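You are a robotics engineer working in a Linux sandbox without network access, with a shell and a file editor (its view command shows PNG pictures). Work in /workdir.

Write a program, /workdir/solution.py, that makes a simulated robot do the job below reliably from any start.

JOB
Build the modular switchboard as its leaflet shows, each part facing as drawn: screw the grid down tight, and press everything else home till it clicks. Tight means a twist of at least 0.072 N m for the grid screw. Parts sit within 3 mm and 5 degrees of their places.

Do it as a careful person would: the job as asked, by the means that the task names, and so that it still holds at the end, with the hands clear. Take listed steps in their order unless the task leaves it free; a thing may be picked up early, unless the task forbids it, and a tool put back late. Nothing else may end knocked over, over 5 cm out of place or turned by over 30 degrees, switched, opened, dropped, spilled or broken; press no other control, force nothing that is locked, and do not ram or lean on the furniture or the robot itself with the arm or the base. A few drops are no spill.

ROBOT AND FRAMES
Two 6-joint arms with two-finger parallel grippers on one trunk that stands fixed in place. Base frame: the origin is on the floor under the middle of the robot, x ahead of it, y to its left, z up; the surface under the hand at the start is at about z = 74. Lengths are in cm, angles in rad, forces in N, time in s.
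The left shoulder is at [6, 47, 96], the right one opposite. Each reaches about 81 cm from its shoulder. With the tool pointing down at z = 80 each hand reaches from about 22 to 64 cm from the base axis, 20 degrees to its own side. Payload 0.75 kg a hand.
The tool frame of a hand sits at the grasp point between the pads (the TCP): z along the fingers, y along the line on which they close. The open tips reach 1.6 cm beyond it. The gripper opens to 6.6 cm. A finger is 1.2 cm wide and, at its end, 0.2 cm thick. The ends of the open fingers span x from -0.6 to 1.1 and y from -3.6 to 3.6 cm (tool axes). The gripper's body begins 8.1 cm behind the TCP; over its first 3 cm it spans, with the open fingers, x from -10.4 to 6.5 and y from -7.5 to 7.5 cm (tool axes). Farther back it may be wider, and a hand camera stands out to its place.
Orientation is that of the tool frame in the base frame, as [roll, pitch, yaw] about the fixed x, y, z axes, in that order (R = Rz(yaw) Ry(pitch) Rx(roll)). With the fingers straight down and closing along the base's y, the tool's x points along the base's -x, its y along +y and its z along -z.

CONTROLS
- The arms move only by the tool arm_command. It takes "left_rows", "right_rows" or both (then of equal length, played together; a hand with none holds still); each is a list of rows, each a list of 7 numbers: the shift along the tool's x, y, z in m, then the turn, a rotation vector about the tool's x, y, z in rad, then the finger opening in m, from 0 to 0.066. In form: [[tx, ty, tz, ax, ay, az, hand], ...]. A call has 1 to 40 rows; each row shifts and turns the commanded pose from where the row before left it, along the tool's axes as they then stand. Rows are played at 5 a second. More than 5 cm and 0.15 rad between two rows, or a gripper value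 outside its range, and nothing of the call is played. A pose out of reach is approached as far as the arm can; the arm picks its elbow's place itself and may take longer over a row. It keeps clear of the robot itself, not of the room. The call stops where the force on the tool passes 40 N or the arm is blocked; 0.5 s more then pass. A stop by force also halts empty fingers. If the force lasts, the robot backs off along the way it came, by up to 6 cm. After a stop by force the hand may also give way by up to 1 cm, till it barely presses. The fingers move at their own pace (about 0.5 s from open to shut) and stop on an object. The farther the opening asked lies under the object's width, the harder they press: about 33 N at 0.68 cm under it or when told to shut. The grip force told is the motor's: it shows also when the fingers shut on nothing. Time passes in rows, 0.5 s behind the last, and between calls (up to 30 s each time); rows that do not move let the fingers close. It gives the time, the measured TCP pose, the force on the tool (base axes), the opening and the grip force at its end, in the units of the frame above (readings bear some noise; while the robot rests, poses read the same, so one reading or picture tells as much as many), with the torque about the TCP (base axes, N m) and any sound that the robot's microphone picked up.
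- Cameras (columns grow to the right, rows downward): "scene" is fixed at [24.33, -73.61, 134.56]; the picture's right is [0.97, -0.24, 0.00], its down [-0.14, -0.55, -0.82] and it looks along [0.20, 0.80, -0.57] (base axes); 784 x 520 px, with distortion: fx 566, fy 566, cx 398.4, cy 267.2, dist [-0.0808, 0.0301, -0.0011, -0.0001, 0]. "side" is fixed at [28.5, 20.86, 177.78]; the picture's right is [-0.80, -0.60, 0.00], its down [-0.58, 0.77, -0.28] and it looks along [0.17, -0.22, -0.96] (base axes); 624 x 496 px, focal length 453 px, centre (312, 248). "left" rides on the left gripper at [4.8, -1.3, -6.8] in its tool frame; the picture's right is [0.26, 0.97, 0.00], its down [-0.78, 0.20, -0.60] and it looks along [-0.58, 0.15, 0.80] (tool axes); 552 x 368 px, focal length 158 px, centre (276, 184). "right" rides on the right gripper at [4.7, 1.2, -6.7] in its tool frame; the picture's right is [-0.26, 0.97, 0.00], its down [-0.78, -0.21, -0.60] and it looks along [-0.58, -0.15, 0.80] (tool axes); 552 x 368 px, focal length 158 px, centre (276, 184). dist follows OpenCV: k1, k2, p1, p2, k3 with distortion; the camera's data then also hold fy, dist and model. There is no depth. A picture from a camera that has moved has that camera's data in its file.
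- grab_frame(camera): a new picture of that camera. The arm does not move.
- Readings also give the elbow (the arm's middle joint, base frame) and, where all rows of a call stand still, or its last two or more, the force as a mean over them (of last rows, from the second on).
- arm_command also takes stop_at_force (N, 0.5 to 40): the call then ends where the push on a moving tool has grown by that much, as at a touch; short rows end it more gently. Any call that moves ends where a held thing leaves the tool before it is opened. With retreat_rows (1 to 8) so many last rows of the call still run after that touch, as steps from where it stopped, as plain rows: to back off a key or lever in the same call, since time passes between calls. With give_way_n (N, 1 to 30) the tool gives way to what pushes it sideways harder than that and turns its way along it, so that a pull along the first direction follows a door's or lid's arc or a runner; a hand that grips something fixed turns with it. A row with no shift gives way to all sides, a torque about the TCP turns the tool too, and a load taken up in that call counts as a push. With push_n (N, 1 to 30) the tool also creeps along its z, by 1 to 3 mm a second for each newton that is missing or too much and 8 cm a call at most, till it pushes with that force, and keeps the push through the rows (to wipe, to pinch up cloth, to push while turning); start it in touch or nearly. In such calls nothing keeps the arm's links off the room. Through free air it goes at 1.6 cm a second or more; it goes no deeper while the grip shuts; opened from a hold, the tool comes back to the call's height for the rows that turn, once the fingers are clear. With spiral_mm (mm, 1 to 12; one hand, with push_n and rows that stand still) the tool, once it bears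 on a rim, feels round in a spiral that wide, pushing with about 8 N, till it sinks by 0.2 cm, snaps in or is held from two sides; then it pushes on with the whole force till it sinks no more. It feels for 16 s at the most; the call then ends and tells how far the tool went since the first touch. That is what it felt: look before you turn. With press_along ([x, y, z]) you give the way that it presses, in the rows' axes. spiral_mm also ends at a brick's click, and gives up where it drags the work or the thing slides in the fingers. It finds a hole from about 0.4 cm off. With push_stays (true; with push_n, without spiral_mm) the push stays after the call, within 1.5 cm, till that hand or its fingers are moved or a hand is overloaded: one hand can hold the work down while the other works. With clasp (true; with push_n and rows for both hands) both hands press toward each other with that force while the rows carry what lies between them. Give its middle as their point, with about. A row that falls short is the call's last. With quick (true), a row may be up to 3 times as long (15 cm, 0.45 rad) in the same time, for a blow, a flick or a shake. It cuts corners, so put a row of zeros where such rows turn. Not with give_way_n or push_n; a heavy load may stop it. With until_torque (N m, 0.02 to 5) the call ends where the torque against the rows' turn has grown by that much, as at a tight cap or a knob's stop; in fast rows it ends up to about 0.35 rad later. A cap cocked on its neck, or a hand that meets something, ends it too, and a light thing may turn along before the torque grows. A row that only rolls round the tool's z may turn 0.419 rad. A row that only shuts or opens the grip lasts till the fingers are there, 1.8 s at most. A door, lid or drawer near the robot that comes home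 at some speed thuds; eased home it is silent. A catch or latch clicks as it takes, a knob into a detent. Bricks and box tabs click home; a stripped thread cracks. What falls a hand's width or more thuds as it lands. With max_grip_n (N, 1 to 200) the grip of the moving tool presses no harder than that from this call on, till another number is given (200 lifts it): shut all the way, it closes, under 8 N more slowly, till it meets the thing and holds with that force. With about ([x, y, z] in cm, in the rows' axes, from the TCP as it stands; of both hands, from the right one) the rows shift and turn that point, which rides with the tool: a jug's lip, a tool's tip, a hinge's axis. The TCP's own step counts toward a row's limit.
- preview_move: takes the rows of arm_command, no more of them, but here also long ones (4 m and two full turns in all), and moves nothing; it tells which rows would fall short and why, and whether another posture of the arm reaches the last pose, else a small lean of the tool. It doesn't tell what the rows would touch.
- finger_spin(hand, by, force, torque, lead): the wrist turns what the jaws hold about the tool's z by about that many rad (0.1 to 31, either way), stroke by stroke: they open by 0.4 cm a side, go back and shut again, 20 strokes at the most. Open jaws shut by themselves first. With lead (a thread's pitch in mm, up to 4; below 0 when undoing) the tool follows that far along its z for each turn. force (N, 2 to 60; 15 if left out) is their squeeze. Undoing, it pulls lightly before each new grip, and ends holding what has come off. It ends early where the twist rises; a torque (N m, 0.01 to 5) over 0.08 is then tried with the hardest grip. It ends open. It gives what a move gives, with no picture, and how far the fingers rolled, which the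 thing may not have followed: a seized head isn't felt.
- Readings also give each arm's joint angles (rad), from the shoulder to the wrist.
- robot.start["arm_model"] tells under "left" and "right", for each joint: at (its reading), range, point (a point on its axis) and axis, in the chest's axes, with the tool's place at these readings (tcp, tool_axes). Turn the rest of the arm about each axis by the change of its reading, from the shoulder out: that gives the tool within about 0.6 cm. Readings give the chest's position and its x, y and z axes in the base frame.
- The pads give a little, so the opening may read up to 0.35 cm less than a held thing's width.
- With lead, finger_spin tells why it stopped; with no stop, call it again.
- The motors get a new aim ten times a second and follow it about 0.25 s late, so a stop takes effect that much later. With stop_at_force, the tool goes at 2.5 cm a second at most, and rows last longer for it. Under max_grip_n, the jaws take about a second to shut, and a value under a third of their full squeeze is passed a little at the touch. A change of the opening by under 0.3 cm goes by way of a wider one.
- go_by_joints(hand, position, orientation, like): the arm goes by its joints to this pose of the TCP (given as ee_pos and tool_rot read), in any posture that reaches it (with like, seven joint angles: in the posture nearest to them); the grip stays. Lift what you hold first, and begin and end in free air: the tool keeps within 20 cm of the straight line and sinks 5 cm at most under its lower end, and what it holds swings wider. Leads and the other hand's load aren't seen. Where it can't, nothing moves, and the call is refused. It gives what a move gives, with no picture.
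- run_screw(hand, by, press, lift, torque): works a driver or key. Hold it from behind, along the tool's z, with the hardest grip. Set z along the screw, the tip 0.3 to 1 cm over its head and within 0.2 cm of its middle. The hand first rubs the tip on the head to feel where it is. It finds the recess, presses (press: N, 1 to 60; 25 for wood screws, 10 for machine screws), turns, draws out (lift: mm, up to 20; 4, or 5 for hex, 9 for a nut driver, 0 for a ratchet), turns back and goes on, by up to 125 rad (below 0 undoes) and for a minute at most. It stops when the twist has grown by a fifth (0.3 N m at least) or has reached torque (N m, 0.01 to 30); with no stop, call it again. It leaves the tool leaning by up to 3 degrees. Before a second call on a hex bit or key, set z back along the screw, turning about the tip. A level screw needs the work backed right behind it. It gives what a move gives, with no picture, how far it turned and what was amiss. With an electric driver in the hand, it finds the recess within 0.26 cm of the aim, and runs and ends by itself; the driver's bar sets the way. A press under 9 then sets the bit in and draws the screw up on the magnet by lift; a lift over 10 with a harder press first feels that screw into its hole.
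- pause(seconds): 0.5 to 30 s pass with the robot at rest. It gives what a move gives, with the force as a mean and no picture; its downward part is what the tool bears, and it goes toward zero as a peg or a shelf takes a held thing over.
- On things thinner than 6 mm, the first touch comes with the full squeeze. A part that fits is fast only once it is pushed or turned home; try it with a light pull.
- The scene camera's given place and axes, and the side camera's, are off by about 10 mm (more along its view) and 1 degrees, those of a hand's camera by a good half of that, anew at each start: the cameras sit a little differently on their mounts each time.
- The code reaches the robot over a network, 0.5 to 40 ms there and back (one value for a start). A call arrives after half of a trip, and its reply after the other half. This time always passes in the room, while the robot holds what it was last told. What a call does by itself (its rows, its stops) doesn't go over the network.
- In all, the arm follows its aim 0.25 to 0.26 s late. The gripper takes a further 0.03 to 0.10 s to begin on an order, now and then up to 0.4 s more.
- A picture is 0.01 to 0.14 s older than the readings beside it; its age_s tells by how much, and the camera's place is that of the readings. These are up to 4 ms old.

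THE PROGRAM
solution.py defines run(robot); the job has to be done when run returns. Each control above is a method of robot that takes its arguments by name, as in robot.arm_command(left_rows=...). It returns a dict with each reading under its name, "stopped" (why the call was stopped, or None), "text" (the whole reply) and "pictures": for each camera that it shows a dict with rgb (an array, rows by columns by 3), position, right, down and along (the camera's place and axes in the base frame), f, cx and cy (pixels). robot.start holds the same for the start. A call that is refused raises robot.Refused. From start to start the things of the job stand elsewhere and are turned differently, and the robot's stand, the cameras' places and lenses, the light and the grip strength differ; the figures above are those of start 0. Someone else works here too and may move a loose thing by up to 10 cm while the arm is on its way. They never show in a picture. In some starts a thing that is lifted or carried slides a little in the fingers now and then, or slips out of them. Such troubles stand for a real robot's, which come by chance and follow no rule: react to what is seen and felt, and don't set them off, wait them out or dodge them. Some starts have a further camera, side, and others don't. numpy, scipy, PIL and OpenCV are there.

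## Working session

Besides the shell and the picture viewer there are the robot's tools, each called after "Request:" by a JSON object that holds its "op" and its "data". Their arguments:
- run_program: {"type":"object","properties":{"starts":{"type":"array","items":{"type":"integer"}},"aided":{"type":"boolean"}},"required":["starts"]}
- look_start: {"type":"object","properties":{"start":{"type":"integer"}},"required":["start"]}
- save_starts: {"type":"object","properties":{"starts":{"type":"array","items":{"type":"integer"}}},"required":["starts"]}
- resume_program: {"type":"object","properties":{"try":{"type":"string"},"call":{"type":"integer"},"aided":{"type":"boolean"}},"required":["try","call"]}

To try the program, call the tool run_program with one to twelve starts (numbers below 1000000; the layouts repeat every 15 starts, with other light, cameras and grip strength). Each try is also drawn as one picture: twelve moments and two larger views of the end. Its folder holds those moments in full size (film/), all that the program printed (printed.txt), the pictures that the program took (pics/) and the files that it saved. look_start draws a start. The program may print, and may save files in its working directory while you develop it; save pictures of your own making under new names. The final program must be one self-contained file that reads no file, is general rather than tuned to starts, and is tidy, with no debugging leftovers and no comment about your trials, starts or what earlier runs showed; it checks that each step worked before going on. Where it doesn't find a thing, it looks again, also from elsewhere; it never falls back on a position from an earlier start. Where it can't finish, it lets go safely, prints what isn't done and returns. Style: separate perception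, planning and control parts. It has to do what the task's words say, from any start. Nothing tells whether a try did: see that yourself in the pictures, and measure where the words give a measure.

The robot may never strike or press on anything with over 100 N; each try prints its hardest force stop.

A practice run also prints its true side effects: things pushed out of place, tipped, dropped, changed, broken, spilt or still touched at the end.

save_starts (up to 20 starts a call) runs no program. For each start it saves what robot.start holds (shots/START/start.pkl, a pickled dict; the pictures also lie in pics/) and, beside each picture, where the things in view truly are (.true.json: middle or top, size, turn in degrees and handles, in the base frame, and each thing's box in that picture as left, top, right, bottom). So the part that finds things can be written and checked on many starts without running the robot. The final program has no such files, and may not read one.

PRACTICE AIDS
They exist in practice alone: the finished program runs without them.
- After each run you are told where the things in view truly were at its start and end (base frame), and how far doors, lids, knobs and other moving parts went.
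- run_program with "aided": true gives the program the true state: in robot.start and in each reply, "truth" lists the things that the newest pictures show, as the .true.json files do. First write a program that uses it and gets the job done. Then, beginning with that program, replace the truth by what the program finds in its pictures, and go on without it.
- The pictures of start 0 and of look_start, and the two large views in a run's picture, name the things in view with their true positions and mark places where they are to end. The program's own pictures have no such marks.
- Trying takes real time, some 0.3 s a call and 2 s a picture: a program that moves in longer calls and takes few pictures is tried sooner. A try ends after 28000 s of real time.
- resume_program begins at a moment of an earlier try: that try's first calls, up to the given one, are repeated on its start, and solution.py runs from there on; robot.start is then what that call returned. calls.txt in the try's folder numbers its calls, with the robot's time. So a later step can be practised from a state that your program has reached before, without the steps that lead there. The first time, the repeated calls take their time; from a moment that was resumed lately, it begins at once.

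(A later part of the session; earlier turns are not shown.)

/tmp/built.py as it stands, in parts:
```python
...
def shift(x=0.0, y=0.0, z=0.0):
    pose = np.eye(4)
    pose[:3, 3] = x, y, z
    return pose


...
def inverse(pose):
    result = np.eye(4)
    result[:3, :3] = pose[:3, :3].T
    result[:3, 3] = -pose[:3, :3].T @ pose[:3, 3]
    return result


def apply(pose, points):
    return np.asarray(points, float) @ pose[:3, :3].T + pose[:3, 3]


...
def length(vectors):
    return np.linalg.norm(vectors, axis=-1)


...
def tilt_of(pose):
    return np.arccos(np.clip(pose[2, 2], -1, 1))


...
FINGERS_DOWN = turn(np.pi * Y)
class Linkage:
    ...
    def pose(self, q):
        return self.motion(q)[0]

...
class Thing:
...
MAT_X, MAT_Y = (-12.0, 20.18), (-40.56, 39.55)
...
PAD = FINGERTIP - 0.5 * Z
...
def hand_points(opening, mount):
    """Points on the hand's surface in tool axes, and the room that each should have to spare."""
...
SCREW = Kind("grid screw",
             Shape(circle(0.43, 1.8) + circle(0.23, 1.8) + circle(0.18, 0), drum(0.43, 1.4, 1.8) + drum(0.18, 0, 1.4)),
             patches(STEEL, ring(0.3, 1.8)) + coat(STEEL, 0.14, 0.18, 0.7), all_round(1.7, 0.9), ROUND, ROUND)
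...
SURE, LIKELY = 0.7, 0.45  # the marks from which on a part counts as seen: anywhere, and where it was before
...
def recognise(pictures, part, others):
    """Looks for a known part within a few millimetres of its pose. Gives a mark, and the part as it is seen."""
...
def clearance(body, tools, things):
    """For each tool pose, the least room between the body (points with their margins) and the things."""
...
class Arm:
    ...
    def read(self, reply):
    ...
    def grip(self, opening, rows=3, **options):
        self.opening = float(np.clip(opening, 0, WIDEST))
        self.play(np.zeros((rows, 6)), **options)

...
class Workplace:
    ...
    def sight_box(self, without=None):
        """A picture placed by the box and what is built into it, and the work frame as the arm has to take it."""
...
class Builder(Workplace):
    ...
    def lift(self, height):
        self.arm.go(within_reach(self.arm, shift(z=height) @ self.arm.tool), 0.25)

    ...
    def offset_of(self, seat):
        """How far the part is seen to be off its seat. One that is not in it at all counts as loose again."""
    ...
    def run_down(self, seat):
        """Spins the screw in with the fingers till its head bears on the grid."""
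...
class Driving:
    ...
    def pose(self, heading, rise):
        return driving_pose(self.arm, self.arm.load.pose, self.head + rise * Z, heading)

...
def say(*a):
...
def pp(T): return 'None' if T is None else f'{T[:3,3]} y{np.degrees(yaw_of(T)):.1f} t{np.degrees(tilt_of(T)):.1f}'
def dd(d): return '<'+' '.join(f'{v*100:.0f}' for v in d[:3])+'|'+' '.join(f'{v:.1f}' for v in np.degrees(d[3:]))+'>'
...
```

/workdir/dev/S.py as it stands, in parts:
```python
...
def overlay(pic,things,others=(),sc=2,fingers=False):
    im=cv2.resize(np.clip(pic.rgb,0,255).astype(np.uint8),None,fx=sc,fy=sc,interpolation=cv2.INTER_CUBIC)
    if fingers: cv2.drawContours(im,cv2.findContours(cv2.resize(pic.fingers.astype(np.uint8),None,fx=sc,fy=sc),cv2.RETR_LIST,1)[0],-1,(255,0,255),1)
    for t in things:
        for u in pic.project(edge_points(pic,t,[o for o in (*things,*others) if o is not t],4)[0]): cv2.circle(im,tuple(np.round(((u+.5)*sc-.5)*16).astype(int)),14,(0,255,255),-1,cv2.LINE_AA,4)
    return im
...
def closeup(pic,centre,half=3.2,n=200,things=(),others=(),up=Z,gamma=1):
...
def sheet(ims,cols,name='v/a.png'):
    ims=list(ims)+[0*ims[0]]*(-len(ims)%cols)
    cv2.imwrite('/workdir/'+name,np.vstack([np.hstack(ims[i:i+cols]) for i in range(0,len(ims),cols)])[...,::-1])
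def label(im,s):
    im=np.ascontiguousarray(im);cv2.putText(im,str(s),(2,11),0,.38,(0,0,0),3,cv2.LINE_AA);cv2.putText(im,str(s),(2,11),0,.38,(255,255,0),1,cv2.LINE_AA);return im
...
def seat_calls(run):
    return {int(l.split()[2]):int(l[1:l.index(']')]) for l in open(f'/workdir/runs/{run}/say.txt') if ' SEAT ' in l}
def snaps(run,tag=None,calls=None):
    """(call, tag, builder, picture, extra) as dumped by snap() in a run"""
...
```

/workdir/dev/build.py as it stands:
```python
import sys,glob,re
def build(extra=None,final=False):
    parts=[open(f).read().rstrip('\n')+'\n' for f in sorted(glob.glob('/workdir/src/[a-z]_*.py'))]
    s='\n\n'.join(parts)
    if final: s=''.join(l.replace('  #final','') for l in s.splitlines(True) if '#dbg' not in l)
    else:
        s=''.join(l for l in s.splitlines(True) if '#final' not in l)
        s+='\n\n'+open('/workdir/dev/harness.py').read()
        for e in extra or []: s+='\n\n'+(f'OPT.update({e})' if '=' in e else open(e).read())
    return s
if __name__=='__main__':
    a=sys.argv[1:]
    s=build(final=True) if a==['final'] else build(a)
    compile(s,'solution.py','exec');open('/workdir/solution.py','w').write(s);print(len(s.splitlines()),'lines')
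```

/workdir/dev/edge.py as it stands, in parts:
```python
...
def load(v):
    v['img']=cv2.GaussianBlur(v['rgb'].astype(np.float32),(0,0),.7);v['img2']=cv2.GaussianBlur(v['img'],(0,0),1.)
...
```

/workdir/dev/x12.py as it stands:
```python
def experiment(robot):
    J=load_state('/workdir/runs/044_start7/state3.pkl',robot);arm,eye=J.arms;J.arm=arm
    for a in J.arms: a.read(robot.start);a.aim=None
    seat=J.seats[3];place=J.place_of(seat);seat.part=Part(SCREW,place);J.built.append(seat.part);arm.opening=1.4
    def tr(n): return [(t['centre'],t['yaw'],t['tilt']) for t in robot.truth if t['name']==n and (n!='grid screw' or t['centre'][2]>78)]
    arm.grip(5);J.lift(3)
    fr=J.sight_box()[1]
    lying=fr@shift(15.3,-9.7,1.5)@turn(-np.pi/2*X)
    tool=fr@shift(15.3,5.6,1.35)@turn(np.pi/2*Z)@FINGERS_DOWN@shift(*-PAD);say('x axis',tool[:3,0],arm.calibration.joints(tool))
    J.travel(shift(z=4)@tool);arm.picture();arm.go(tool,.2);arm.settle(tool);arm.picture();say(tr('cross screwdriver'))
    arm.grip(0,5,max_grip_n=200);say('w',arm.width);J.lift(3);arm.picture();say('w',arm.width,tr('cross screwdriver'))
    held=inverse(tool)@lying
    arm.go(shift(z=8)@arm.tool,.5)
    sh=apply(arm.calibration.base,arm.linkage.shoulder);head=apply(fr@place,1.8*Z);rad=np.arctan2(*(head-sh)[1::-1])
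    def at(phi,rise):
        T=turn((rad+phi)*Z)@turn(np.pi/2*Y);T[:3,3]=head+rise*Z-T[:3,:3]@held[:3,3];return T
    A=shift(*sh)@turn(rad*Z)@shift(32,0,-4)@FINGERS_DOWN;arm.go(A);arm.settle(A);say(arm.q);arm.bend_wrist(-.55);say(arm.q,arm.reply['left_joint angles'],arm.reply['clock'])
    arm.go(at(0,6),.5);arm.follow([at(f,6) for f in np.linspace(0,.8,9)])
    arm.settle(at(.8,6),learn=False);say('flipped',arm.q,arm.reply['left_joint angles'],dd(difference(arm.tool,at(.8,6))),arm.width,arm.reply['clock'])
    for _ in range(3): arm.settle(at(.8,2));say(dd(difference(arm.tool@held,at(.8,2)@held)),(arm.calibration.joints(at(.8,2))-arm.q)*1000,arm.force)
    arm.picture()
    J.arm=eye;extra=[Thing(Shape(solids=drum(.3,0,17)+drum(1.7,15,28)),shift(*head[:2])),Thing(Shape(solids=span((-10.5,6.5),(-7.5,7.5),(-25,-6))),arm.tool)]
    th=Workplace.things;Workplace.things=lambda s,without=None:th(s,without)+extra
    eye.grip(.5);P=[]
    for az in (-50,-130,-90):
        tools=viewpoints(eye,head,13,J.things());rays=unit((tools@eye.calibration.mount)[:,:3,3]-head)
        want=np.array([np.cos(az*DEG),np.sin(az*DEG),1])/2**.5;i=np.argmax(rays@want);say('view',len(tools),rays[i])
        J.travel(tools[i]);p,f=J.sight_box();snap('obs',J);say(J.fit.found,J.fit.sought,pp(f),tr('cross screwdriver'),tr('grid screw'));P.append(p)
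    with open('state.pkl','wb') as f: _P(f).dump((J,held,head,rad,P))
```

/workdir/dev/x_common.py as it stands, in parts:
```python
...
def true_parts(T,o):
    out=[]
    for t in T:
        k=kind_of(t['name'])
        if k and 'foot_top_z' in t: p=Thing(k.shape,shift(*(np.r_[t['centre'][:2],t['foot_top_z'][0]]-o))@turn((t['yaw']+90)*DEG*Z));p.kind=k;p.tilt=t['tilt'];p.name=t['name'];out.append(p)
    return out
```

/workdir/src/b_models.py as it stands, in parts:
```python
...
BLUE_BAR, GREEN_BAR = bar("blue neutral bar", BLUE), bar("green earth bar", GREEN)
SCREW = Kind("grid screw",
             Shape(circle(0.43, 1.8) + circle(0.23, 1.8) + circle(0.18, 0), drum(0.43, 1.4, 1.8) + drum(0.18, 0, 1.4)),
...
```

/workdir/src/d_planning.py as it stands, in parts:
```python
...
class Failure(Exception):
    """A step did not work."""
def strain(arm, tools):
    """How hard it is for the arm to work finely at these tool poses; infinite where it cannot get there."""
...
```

View /workdir/v/a.png

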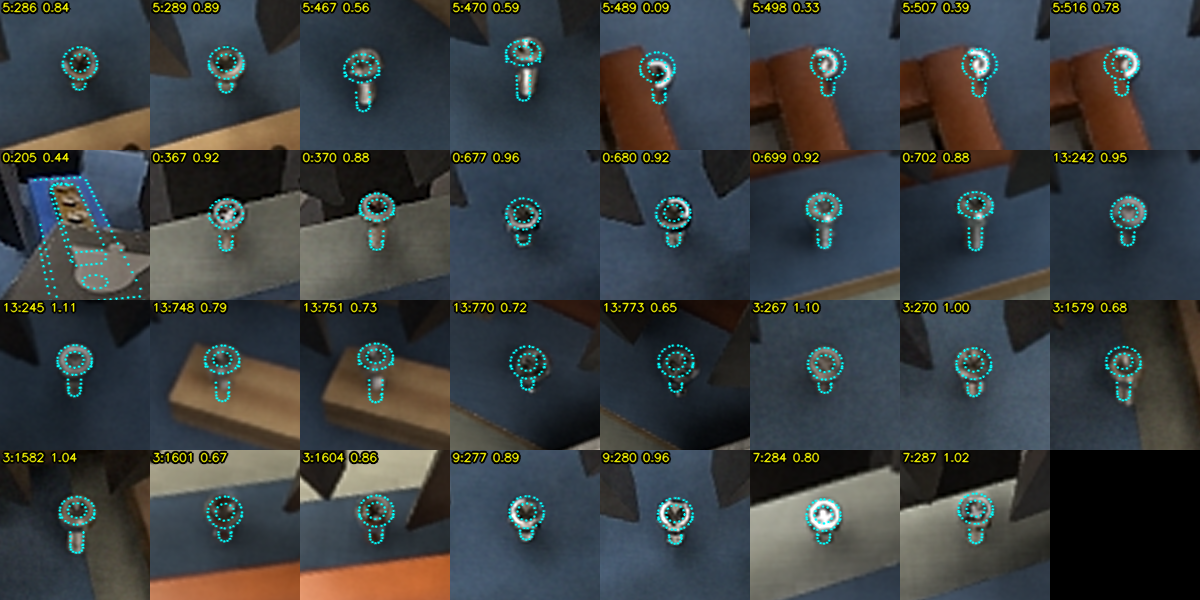

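```bash
cd /workdir && cat > /tmp/a.py <<'E'
from dev.S import *
import re
ims=[]
for run in ('044_start5','044_start0','044_start13','044_start3','044_start9','044_start7'):
  L=open(f'runs/{run}/say.txt').read().split('\n');sc=seat_calls(run)
  rows={int(l[1:l.index(']')]):l for l in L if ' offset ' in l and sc[3]<int(l[1:l.index(']')])<=sc.get(5,1e9)}
  rows=dict(list(rows.items())[:6])
  for i,t,J,p,x in snaps(run,'box',rows):
    tr=[(t['centre'][2]) for t in p.truth if t['name']=='grid screw' and t['centre'][2]>78]
    print(run,rows[i],tr,np.round(p.eye-x.pose[:3,3],1))
    pic,_=J.sight_box(x);pic.raw=p.raw
    ims.append(label(closeup(pic,np.r_[x.pose[:2,3],5],1.5,150,[Thing(SCREW.shape,shift(*x.pose[:2,3],3.2))],[J.box,J.grid]),f'{run[9:]}:{i} {tr}'))
sheet(ims,8)
E
python3 - < /tmp/a.py
```

```text
044_start5 [312] offset [(16, 26), (26, 26), (13, 26), (12, 26)] <-0 -1 41|0.1 -0.1 0.0> [79.8] [ 3.5  1.1 12. ]
044_start5 [464] offset [(23, 26), (15, 26), (13, 26), (13, 36)] <-1 -1 -3|0.1 -0.1 0.0> [79.3] [-2.5 -3.6 11.9]
044_start0 [389] offset [(17, 26), (24, 26), (25, 26), (15, 28)] <-3 -1 63|0.0 -0.2 0.0> [79.8] [-7.  -1.6 12.6]
044_start0 [482] offset [(17, 26), (20, 26), (9, 30), (13, 32)] <-3 -4 38|0.3 -0.2 -0.0> [79.7] [-6.9  4.1  9.2]
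044_start0 [484] offset [(16, 26), (21, 26), (11, 30), (14, 40)] <-3 -4 39|0.3 -0.2 -0.0> [79.7] [-6.9  4.1  9.2]
044_start0 [562] offset [(16, 26), (19, 26), (8, 30), (15, 32)] <0 2 34|-0.1 0.0 0.0> [79.6] [-7.   4.2  9.5]
044_start0 [564] offset [(19, 26), (17, 26), (10, 28), (18, 32)] <0 -0 2|0.0 -0.0 -0.0> [79.6] [-7.   4.2  9.5]
044_start0 [672] offset [(20, 26), (18, 26), (15, 26), (10, 28)] <1 3 5|-0.2 0.1 0.0> [79.5] [-6.6  0.8 11.2]
044_start13 [263] offset [(26, 26), (26, 26), (12, 26), (14, 28)] <-4 -2 21|0.1 -0.3 -0.0> [79.8] [ 5.   1.7 12.4]
044_start13 [745] offset [(16, 26), (16, 26), (10, 26), (3, 28)] <-4 1 -2|-0.1 -0.3 -0.0> [79.3] [-3.2 -4.8 11.9]
044_start13 [792] offset [(18, 26), (18, 26), (16, 26), (12, 28)] <-1 3 -6|-0.2 -0.0 -0.0> [79.8] [-3.7 -0.1 11. ]
044_start13 [1332] offset [(22, 26), (19, 26), (17, 26), (22, 36)] <0 -3 -10|0.2 0.0 0.0> [79.3] [ 2.4 -3.  11.2]
044_start13 [1334] offset [(25, 26), (19, 26), (19, 26), (20, 36)] <0 -2 -4|0.2 0.0 0.0> [79.3] [ 2.4 -3.  11.2]
044_start13 [1905] offset [(18, 26), (19, 26), (18, 26), (16, 36)] <-1 -2 3|0.2 -0.0 0.0> [79.3] [ 2.3 -2.8 11.5]
044_start3 [299] offset [(21, 26), (21, 26), (18, 26), (21, 36)] <-3 1 6|-0.1 -0.2 0.0> [79.8] [ 0.9  4.2 11.7]
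044_start3 [892] offset [(24, 26), (12, 26), (14, 26), (10, 28)] <0 -2 -8|0.1 -0.0 -0.0> [79.3] [ 4.4  0.1 12.1]
044_start3 [894] offset [(25, 26), (17, 26), (12, 28), (10, 28)] <0 -1 -9|0.1 -0.0 -0.0> [79.3] [ 4.4  0.2 12.1]
044_start3 [909] offset [(18, 26), (15, 26), (7, 26), (13, 28)] <1 3 -5|-0.2 0.0 -0.0> [79.3] [ 4.4  0.2 12.2]
044_start3 [1327] offset [(21, 26), (17, 26), (11, 28), (20, 36)] <1 2 -10|-0.1 0.0 -0.0> [79.3] [ 4.5  0.1 12.4]
044_start3 [1576] offset [(21, 26), (14, 26), (15, 26), (18, 37)] <2 -2 -0|0.1 0.1 -0.0> [79.3] [-3.4 -3.  11.4]
044_start9 [302] offset [(20, 26), (21, 26), (16, 26), (18, 28)] <2 -3 -5|0.2 0.1 0.0> [80.1] [ 3.7  1.4 11.8]
044_start9 [330] offset [(13, 26), (22, 26), (20, 26), (13, 28)] <3 -5 30|0.3 0.2 -0.0> [80.2] [ 4.5  0.4 12.4]
044_start9 [344] offset [(17, 26), (16, 26), (9, 28), (6, 28)] <1 -3 -4|0.2 0.1 -0.0> [80.1] [ 4.   0.8 12. ]
044_start9 [355] offset [(15, 26), (15, 26), (10, 26), (12, 28)] <-1 7 -2|-0.4 -0.1 0.0> [80.1] [ 3.9  0.7 11.8]
044_start7 [316] offset [(14, 26), (14, 26), (14, 26), (12, 28)] <-2 2 9|-0.1 -0.1 0.0> [80.1] [ 5.2  1.  12.7]
044_start7 [861] offset [(21, 26), (15, 26), (12, 26), (9, 28)] <1 0 -1|0.0 0.0 0.0> [79.3] [ 1.7 -4.9 12.4]
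044_start7 [863] offset [(23, 26), (16, 26), (10, 26), (9, 28)] <2 -0 -4|0.1 0.1 -0.0> [79.3] [ 1.7 -4.9 12.5]
044_start7 [1467] offset [(21, 26), (16, 26), (13, 26), (12, 28)] <2 -1 -7|0.1 0.1 -0.0> [79.3] [ 1.8 -4.8 12.6]
044_start7 [1469] offset [(21, 26), (13, 26), (10, 26), (12, 28)] <4 -1 -16|0.1 0.3 -0.0> [79.3] [ 1.8 -4.8 12.6]
044_start7 [2068] offset [(17, 26), (11, 26), (11, 26), (11, 28)] <4 -0 -4|0.0 0.3 0.0> [79.3] [ 1.6 -4.7 12.5]
```

View /workdir/v/a.png

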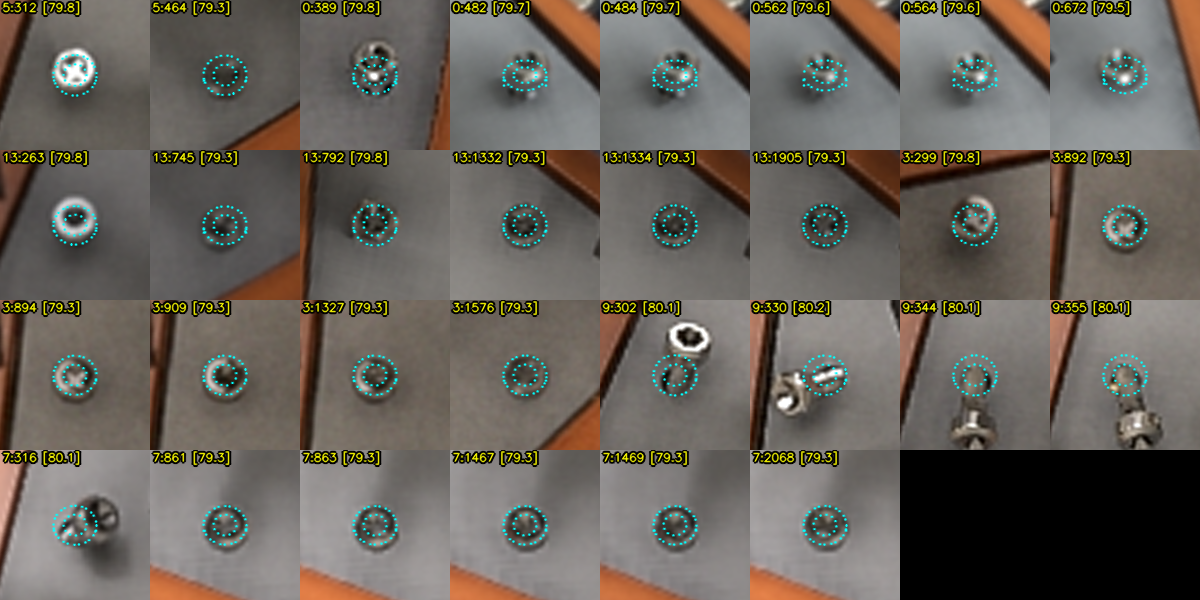

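```bash
cd /workdir && ls shots | sort -n | tr '\n' ' '; awk -F'[][]' '$2>=745 && $2<=780' runs/044_start13/say.txt | cut -c1-210; awk -F'[][]' '$2>=865 && $2<=960' runs/044_start0/say.txt | cut -c1-210
```

```text
0 1 2 3 4 5 6 7 8 9 10 11 12 13 14 15 16 17 18 19 [745] offset [(16, 26), (16, 26), (10, 26), (3, 28)] <-4 1 -2|-0.1 -0.3 -0.0>
[745] SEAT 4 grid screw call 744 t 880.7
[745] PLAN grid screw [15.54 -28.81 0.49] y0.0 t0.0 right 8.31 [-10.6 -6.5 0. ] y0.0 t0.0 tool [15.62 -28.76 3.37] y30.0 t12.0 [-10.52 -6.45 2.88] y30.0 t12.0
[748] confirm grid screw 0.79 <-7 5 -0|0.0 -0.0 -0.0> 0.0
[751] confirm grid screw 0.73 <-2 -3 -0|-0.0 0.0 -0.0> 0.0
[753] at <-5 -0 -4|0.0 -0.0 -0.2> [9.4 4. -3.6]
[756] held 25 38 <-2 1 1|0.0 -0.5 -0.0> w 0.8
[763] set down <12 1 4|0.0 -0.1 0.1> [0.3 0.4 6. ]
[765] PLAN grid screw [-10.6 -6.5 0. ] y0.0 t0.0 left 1.83 True tool [-10.26 -6.5 2.83] y-0.0 t0.0 [0.39 8.86 6.48] y-30.5 t0.0
[770] confirm grid screw 0.72 <9 -3 0|-0.0 -0.0 -0.0> 0.0
[773] confirm grid screw 0.65 <6 0 0|0.0 -0.1 -0.0> 0.0
[775] at <-3 5 -5|0.3 0.1 -0.0> [-2. 3.5 1.1]
[776] ! w 0.82 heard: thud
[778] held 22 36 <1 -1 -0|0.0 0.1 -0.0> w 0.82
[868] ! w 1.15 heard: snap
[868] press 17.5 <33 -26 -8|-0.4 -1.4 -0.3> [-8.9 6.3 18.1]
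[871] offset [(48, 50), (40, 51), (32, 50), (34, 49), (33, 48), (27, 58)] <6 -2 2|0.7 0.6 -0.4>
[871] SEAT 6 white rocker switch call 870 t 1121.9
[871] PLAN white rocker switch [-8. -16.8 0.03] y-74.1 t0.1 right 10.63 [-10.6 -8. 0. ] y90.0 t0.0 tool [-7.66 -16.7 4.16] y15.9 t0.1 [-10.94 -8. 4.13] y180.0 t0.0
[876] confirm white rocker switch 1.17 <3 4 -0|0.1 -0.1 0.5> 6.73
[879] confirm white rocker switch 1.16 <-2 1 0|0.1 -0.0 -0.0> 4.07
[881] at <3 7 -1|0.2 -0.1 0.1> [1.7 0.7 1.6]
[884] held 64 66 <-1 3 0|-0.2 -0.1 0.0> w 4.38
[891] set down <2 6 6|0.3 0.0 -0.3> [-5.1 -6.1 4.3]
[893] PLAN white rocker switch [-10.6 -8. 0. ] y90.0 t0.0 left 5.62 True tool [-10.99 -8. 4.11] y-0.0 t36.0 [3.39 3.82 6.66] y-90.1 t36.0
[898] confirm white rocker switch 0.76 <6 2 2|-0.0 -0.5 -0.1> 12.0
[901] confirm white rocker switch 0.73 <-3 -2 2|-0.0 -0.4 -0.1> 12.0
[903] at <-1 13 -14|0.4 0.1 -0.2> [2.8 -5.6 -2.6]
[906] held 67 67 <-3 -2 -1|0.3 -0.7 -0.5> w 4.38
[909] align 4.2 0.51 <8 50 -53|8.6 -0.5 -0.2> box 218 273 [3.37 3.26 2.38] y-0.2 t0.3 hold 59 65 <62 2 30|0.1 8.6 0.6>
[913] align 4.2 0.08 <3 -8 15|-0.3 -0.4 -0.3> box 249 301 [3.38 3.26 2.39] y-0.1 t0.4 hold 49 64 <-2 1 1|0.0 -0.2 0.2>
[914] align 2.62 0.44 <7 -8 175|-0.6 -0.5 -0.3> box 247 299 [3.34 3.24 2.37] y-0.1 t0.5 hold 50 64 <-2 0 1|0.0 -0.3 0.1>
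[916] align 2.62 0.05 <-4 -1 0|-0.2 0.3 0.2> box 243 304 [3.36 3.25 2.4 ] y-0.3 t0.4 hold 48 64 <-0 -1 0|0.2 -0.1 -0.0>
[917] lower 1.5 <4 -9 186|-0.4 0.1 0.1> [-6.1 4.1 4.7]
[919] align 2.62 1.27 <13 127 -13|27.6 -0.2 0.2> box 237 312 [3.41 3.27 2.39] y-0.3 t0.4 hold 92 103 <114 3 -93|-0.3 28.1 0.2>
[924] align 2.62 0.09 <5 -7 -9|0.3 0.1 -0.6> box 206 276 [3.4 3.33 2.43] y0.2 t0.3 hold 76 103 <-0 1 0|0.0 -0.1 0.1>
[929] align 2.62 0.01 <1 1 -2|0.3 0.3 -0.2> box 203 274 [3.4 3.34 2.48] y0.3 t0.3 hold 78 103 <-0 0 0|0.1 -0.0 0.1>
[930] lower 1.5 <2 2 140|0.2 -0.0 -0.1> [-5.7 3.1 2.9]
[931] lower 0.1 <22 -13 124|-1.0 0.4 0.1> [-12.4 9.6 11.7]
[932] push <21 -13 123|-1.0 0.4 0.0> [-5.5 5.8 8.2]
[936] offset [(10, 19), (10, 22), (22, 27), (27, 41), (18, 44), (42, 62)] <-2 -1 103|0.3 0.4 0.1>
[943] press 7 <16 -17 174|-0.0 -0.9 -0.3> [-7.6 6.6 7.9]
[946] offset [(10, 46), (20, 48), (9, 48), (12, 54), (13, 55), (16, 55)] <-1 2 40|-0.2 0.0 -0.3>
[953] press 11.9 <12 -9 169|-0.2 -1.0 -0.4> [-6.3 5.5 12.5]
[956] offset [(6, 46), (18, 48), (11, 48), (13, 54), (13, 55), (16, 55)] <-1 3 41|-0.3 -0.1 -0.3>
[956] lost white rocker switch [3.39 3.43 2.4 ] y-0.1 t0.0
[956] FAILURE the white rocker switch does not sit in its place
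[959] look left 1.62 132 150 <-7 4 1|0.2 0.1 0.1>
```

```bash
cd /workdir && cat > /tmp/a.py <<'E'
from dev.S import *
ims=[]
for i,t,J,p,x in snaps('044_start13',None,range(755,780)):
    if p.truth: print(i,t,[(t.kind.name[:8],np.round(t.pose[:3,3],1),round(t.tilt)) for t in true_parts(p.truth,p.origin) if length(t.pose[:2,3]-[-10.6,-6.5])<10])
    print('   model',[(t.kind.name[:8],pp(t.pose),round(float(clearance(hand_points(J.arm.width,J.arm.calibration.mount),J.arm.tool,[t])),2)) for t in J.loose if length(t.pose[:2,3]-[-10.6,-6.5])<10])
    ims.append(label(overlay(p,J.loose,sc=1),i))
sheet(ims[1:5],2)
E
python3 - < /tmp/a.py
```

```text
756 hold [('green ea', array([-3.1, -0.1,  0.6]), 0), ('white ro', array([-12. , -10.2,   0. ]), 0)]
   model [('white ro', '[-11.92 -10.12   0.02] y137.1 t0.1', 4.3), ('white ro', '[-10.92 -16.42   0.03] y78.9 t0.4', 4.3)]
759 hold [('green ea', array([-3.1, -0.1,  0.6]), 0), ('grid scr', array([-10.5,  -6.5,   1.1]), 2), ('white ro', array([-12. , -10.2,   0. ]), 0)]
   model [('white ro', '[-11.92 -10.12   0.02] y137.1 t0.1', 1.16), ('white ro', '[-10.92 -16.42   0.03] y78.9 t0.4', 4.3)]
770 confirm [('green ea', array([-3.1, -0.1,  0.6]), 0), ('grid scr', array([-10.5,  -6.7,   0. ]), 0), ('white ro', array([-12. , -10.2,   0. ]), 0)]
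   model [('white ro', '[-11.92 -10.12   0.02] y137.1 t0.1', 1.42), ('white ro', '[-10.92 -16.42   0.03] y78.9 t0.4', 4.3), ('grid scr', '[-10.6  -6.5   0. ] y0.0 t0.0', 2.82)]
773 confirm [('green ea', array([-3.1, -0.1,  0.6]), 0), ('grid scr', array([-10.5,  -6.7,   0. ]), 0), ('white ro', array([-12. , -10.2,   0. ]), 0)]
   model [('white ro', '[-11.92 -10.12   0.02] y137.1 t0.1', 0.88), ('white ro', '[-10.92 -16.42   0.03] y78.9 t0.4', 4.3), ('grid scr', '[-10.51  -6.53   0.  ] y0.0 t0.0', 1.05)]
778 hold [('green ea', array([-3.1, -0.1,  0.6]), 0), ('grid scr', array([-10.5,  -6.7,   1.6]), 5)]
   model [('white ro', '[-11.92 -10.12   0.02] y137.1 t0.1', 1.3), ('white ro', '[-10.92 -16.42   0.03] y78.9 t0.4', 4.3)]
```

View /workdir/v/a.png

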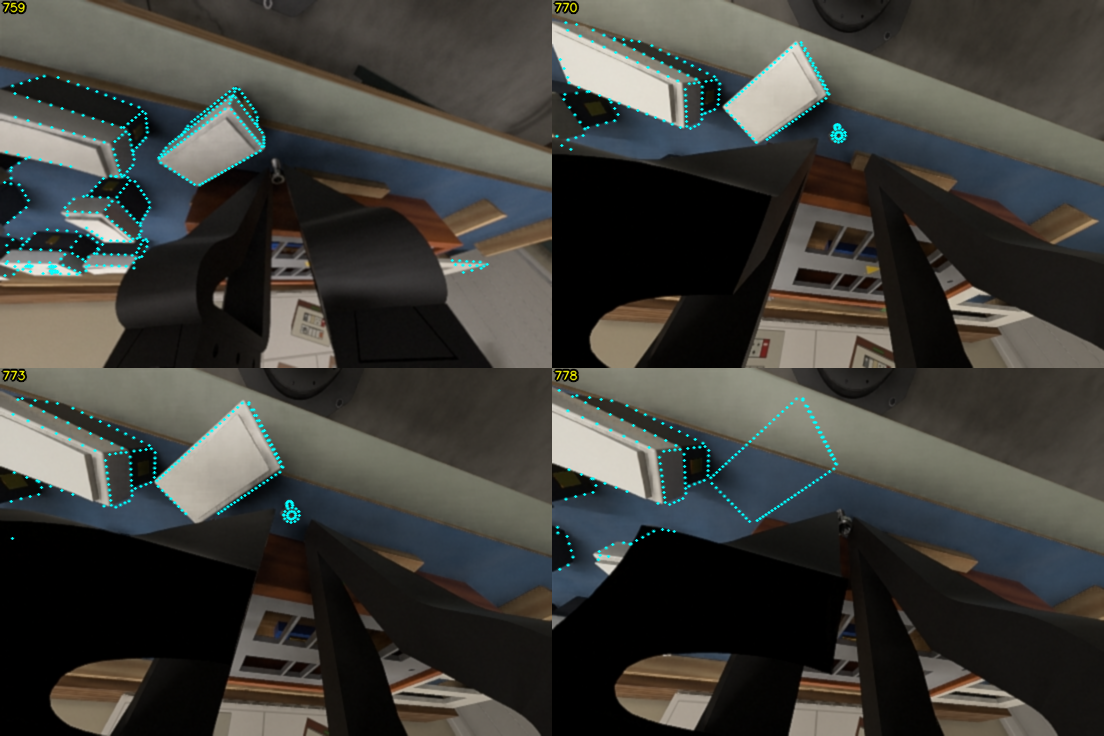

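```bash
cd /workdir && grep -n "least" src/d_planning.py | head; cat > /tmp/a.py <<'E'
from dev.ed import sub
sub('d','''    room = np.min([clearance(body, shift(z=rise) @ tools, things) for rise in (0, 1, 2.5, 4.5)], 0)
    return np.where(room > -0.1, (np.maximum(0.5 - room, 0) / 0.3) ** 2, np.inf)
''','''    room = np.min([clearance(body, shift(z=rise) @ tools, things) for rise in (0, 1, 2.5, 4.5)], 0)
    near_edge = [thing for thing in things if isinstance(thing, Part) and thing.pose[0, 3] < MAT_X[0] + 2]
    lack = np.maximum(0.6 - room, 1.4 - clearance(body, tools, near_edge))
    return np.where(room > -0.1, (np.maximum(lack, 0) / 0.33) ** 2, np.inf)
''')
sub('c','''SURE, LIKELY = 0.7, 0.45 ''','''SURE, LIKELY = 0.7, 0.42 ''')
sub('f','''            if plain.all() and recognise(''','''            if plain.all() and part.kind is not SCREW and recognise(''')
sub('f','''        if mark < LIKELY:
''','''        if mark < LIKELY - 0.14 * (part.kind is SCREW):  # glare may blot out half of a screw's head
''')
sub('f','''        self.lift(1.0)
        arm.grip(3)
...
        seat.part.pose = seat.pose
''','''        self.lift(1.0)
        seat.part.pose = seat.pose
''')
sub('f','''            self.arm.grip(3)
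            self.offset_of(seat)
            self.run_down(seat)
''','''            self.run_down(seat)
''')
sub('f','''        arm.load, part.pose = part, shift(slip[0], 0, slip[2]) @ carry.held
''','''        arm.load, arm.purchase, part.pose = part, carry.held, shift(slip[0], 0, slip[2]) @ carry.held
''')
sub('e','''        self.holds = []  # the poses in which to expect it there
''','''        self.holds = []  # the poses in which to expect it there
        self.purchase = None  # the pose in which it was meant to be held
''')
sub('e','''    def twist_about(self, point):
''','''    @property
    def slide(self):
        """How far the load has slid out from between the pads."""
        return (apply(inverse(self.load.pose), PAD) - apply(inverse(self.purchase), PAD))[2]

    def twist_about(self, point):
''')
sub('f','''            if np.isinf(strain(arm, tool)) or tilt_of(goal) * radius > 0.3 + rise - seat.entry or room < -0.6:
                say('turned', room, pp(tool @ FINGERS_DOWN), pp(goal))  #dbg
                raise Failure(f"the {seat.kind.name} has turned in the fingers")
''','''            leans = np.isinf(strain(arm, tool)) or tilt_of(goal) * radius > 0.3 + rise - seat.entry
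            if leans or room < -0.6 or arm.slide > 0.4:
                say('turned', room, arm.slide, pp(tool @ FINGERS_DOWN), pp(goal))  #dbg
                raise Failure(f"the {seat.kind.name} has shifted in the fingers")
''')
sub('f',"""self.hold[0].sought, dd(self.hold[1]))  #dbg
            if miss""","""self.hold[0].sought, dd(self.hold[1]), arm.slide)  #dbg
            if miss""")
E
python3 - < /tmp/a.py && python3 dev/build.py clock=1500 fails=5 "skip={**{n:tuple(range(9,21)) for n in (0,1,3,6,7,9,11,12)},**{n:(4,5,6,7,8) for n in (2,8,10,14)}}"
```

```text
31:    """For each tool pose, the least room between the body (points with their margins) and the things."""
73:    best, least = None, np.inf
82:        if room.min() > -0.6 and risk < 0.9 * least:
83:            best, least = sweep(arm, start, ends[0], 0.6) + across + sweep(arm, ends[1], goal, 0.5), risk
84:        if least == 0:
2540 lines
```

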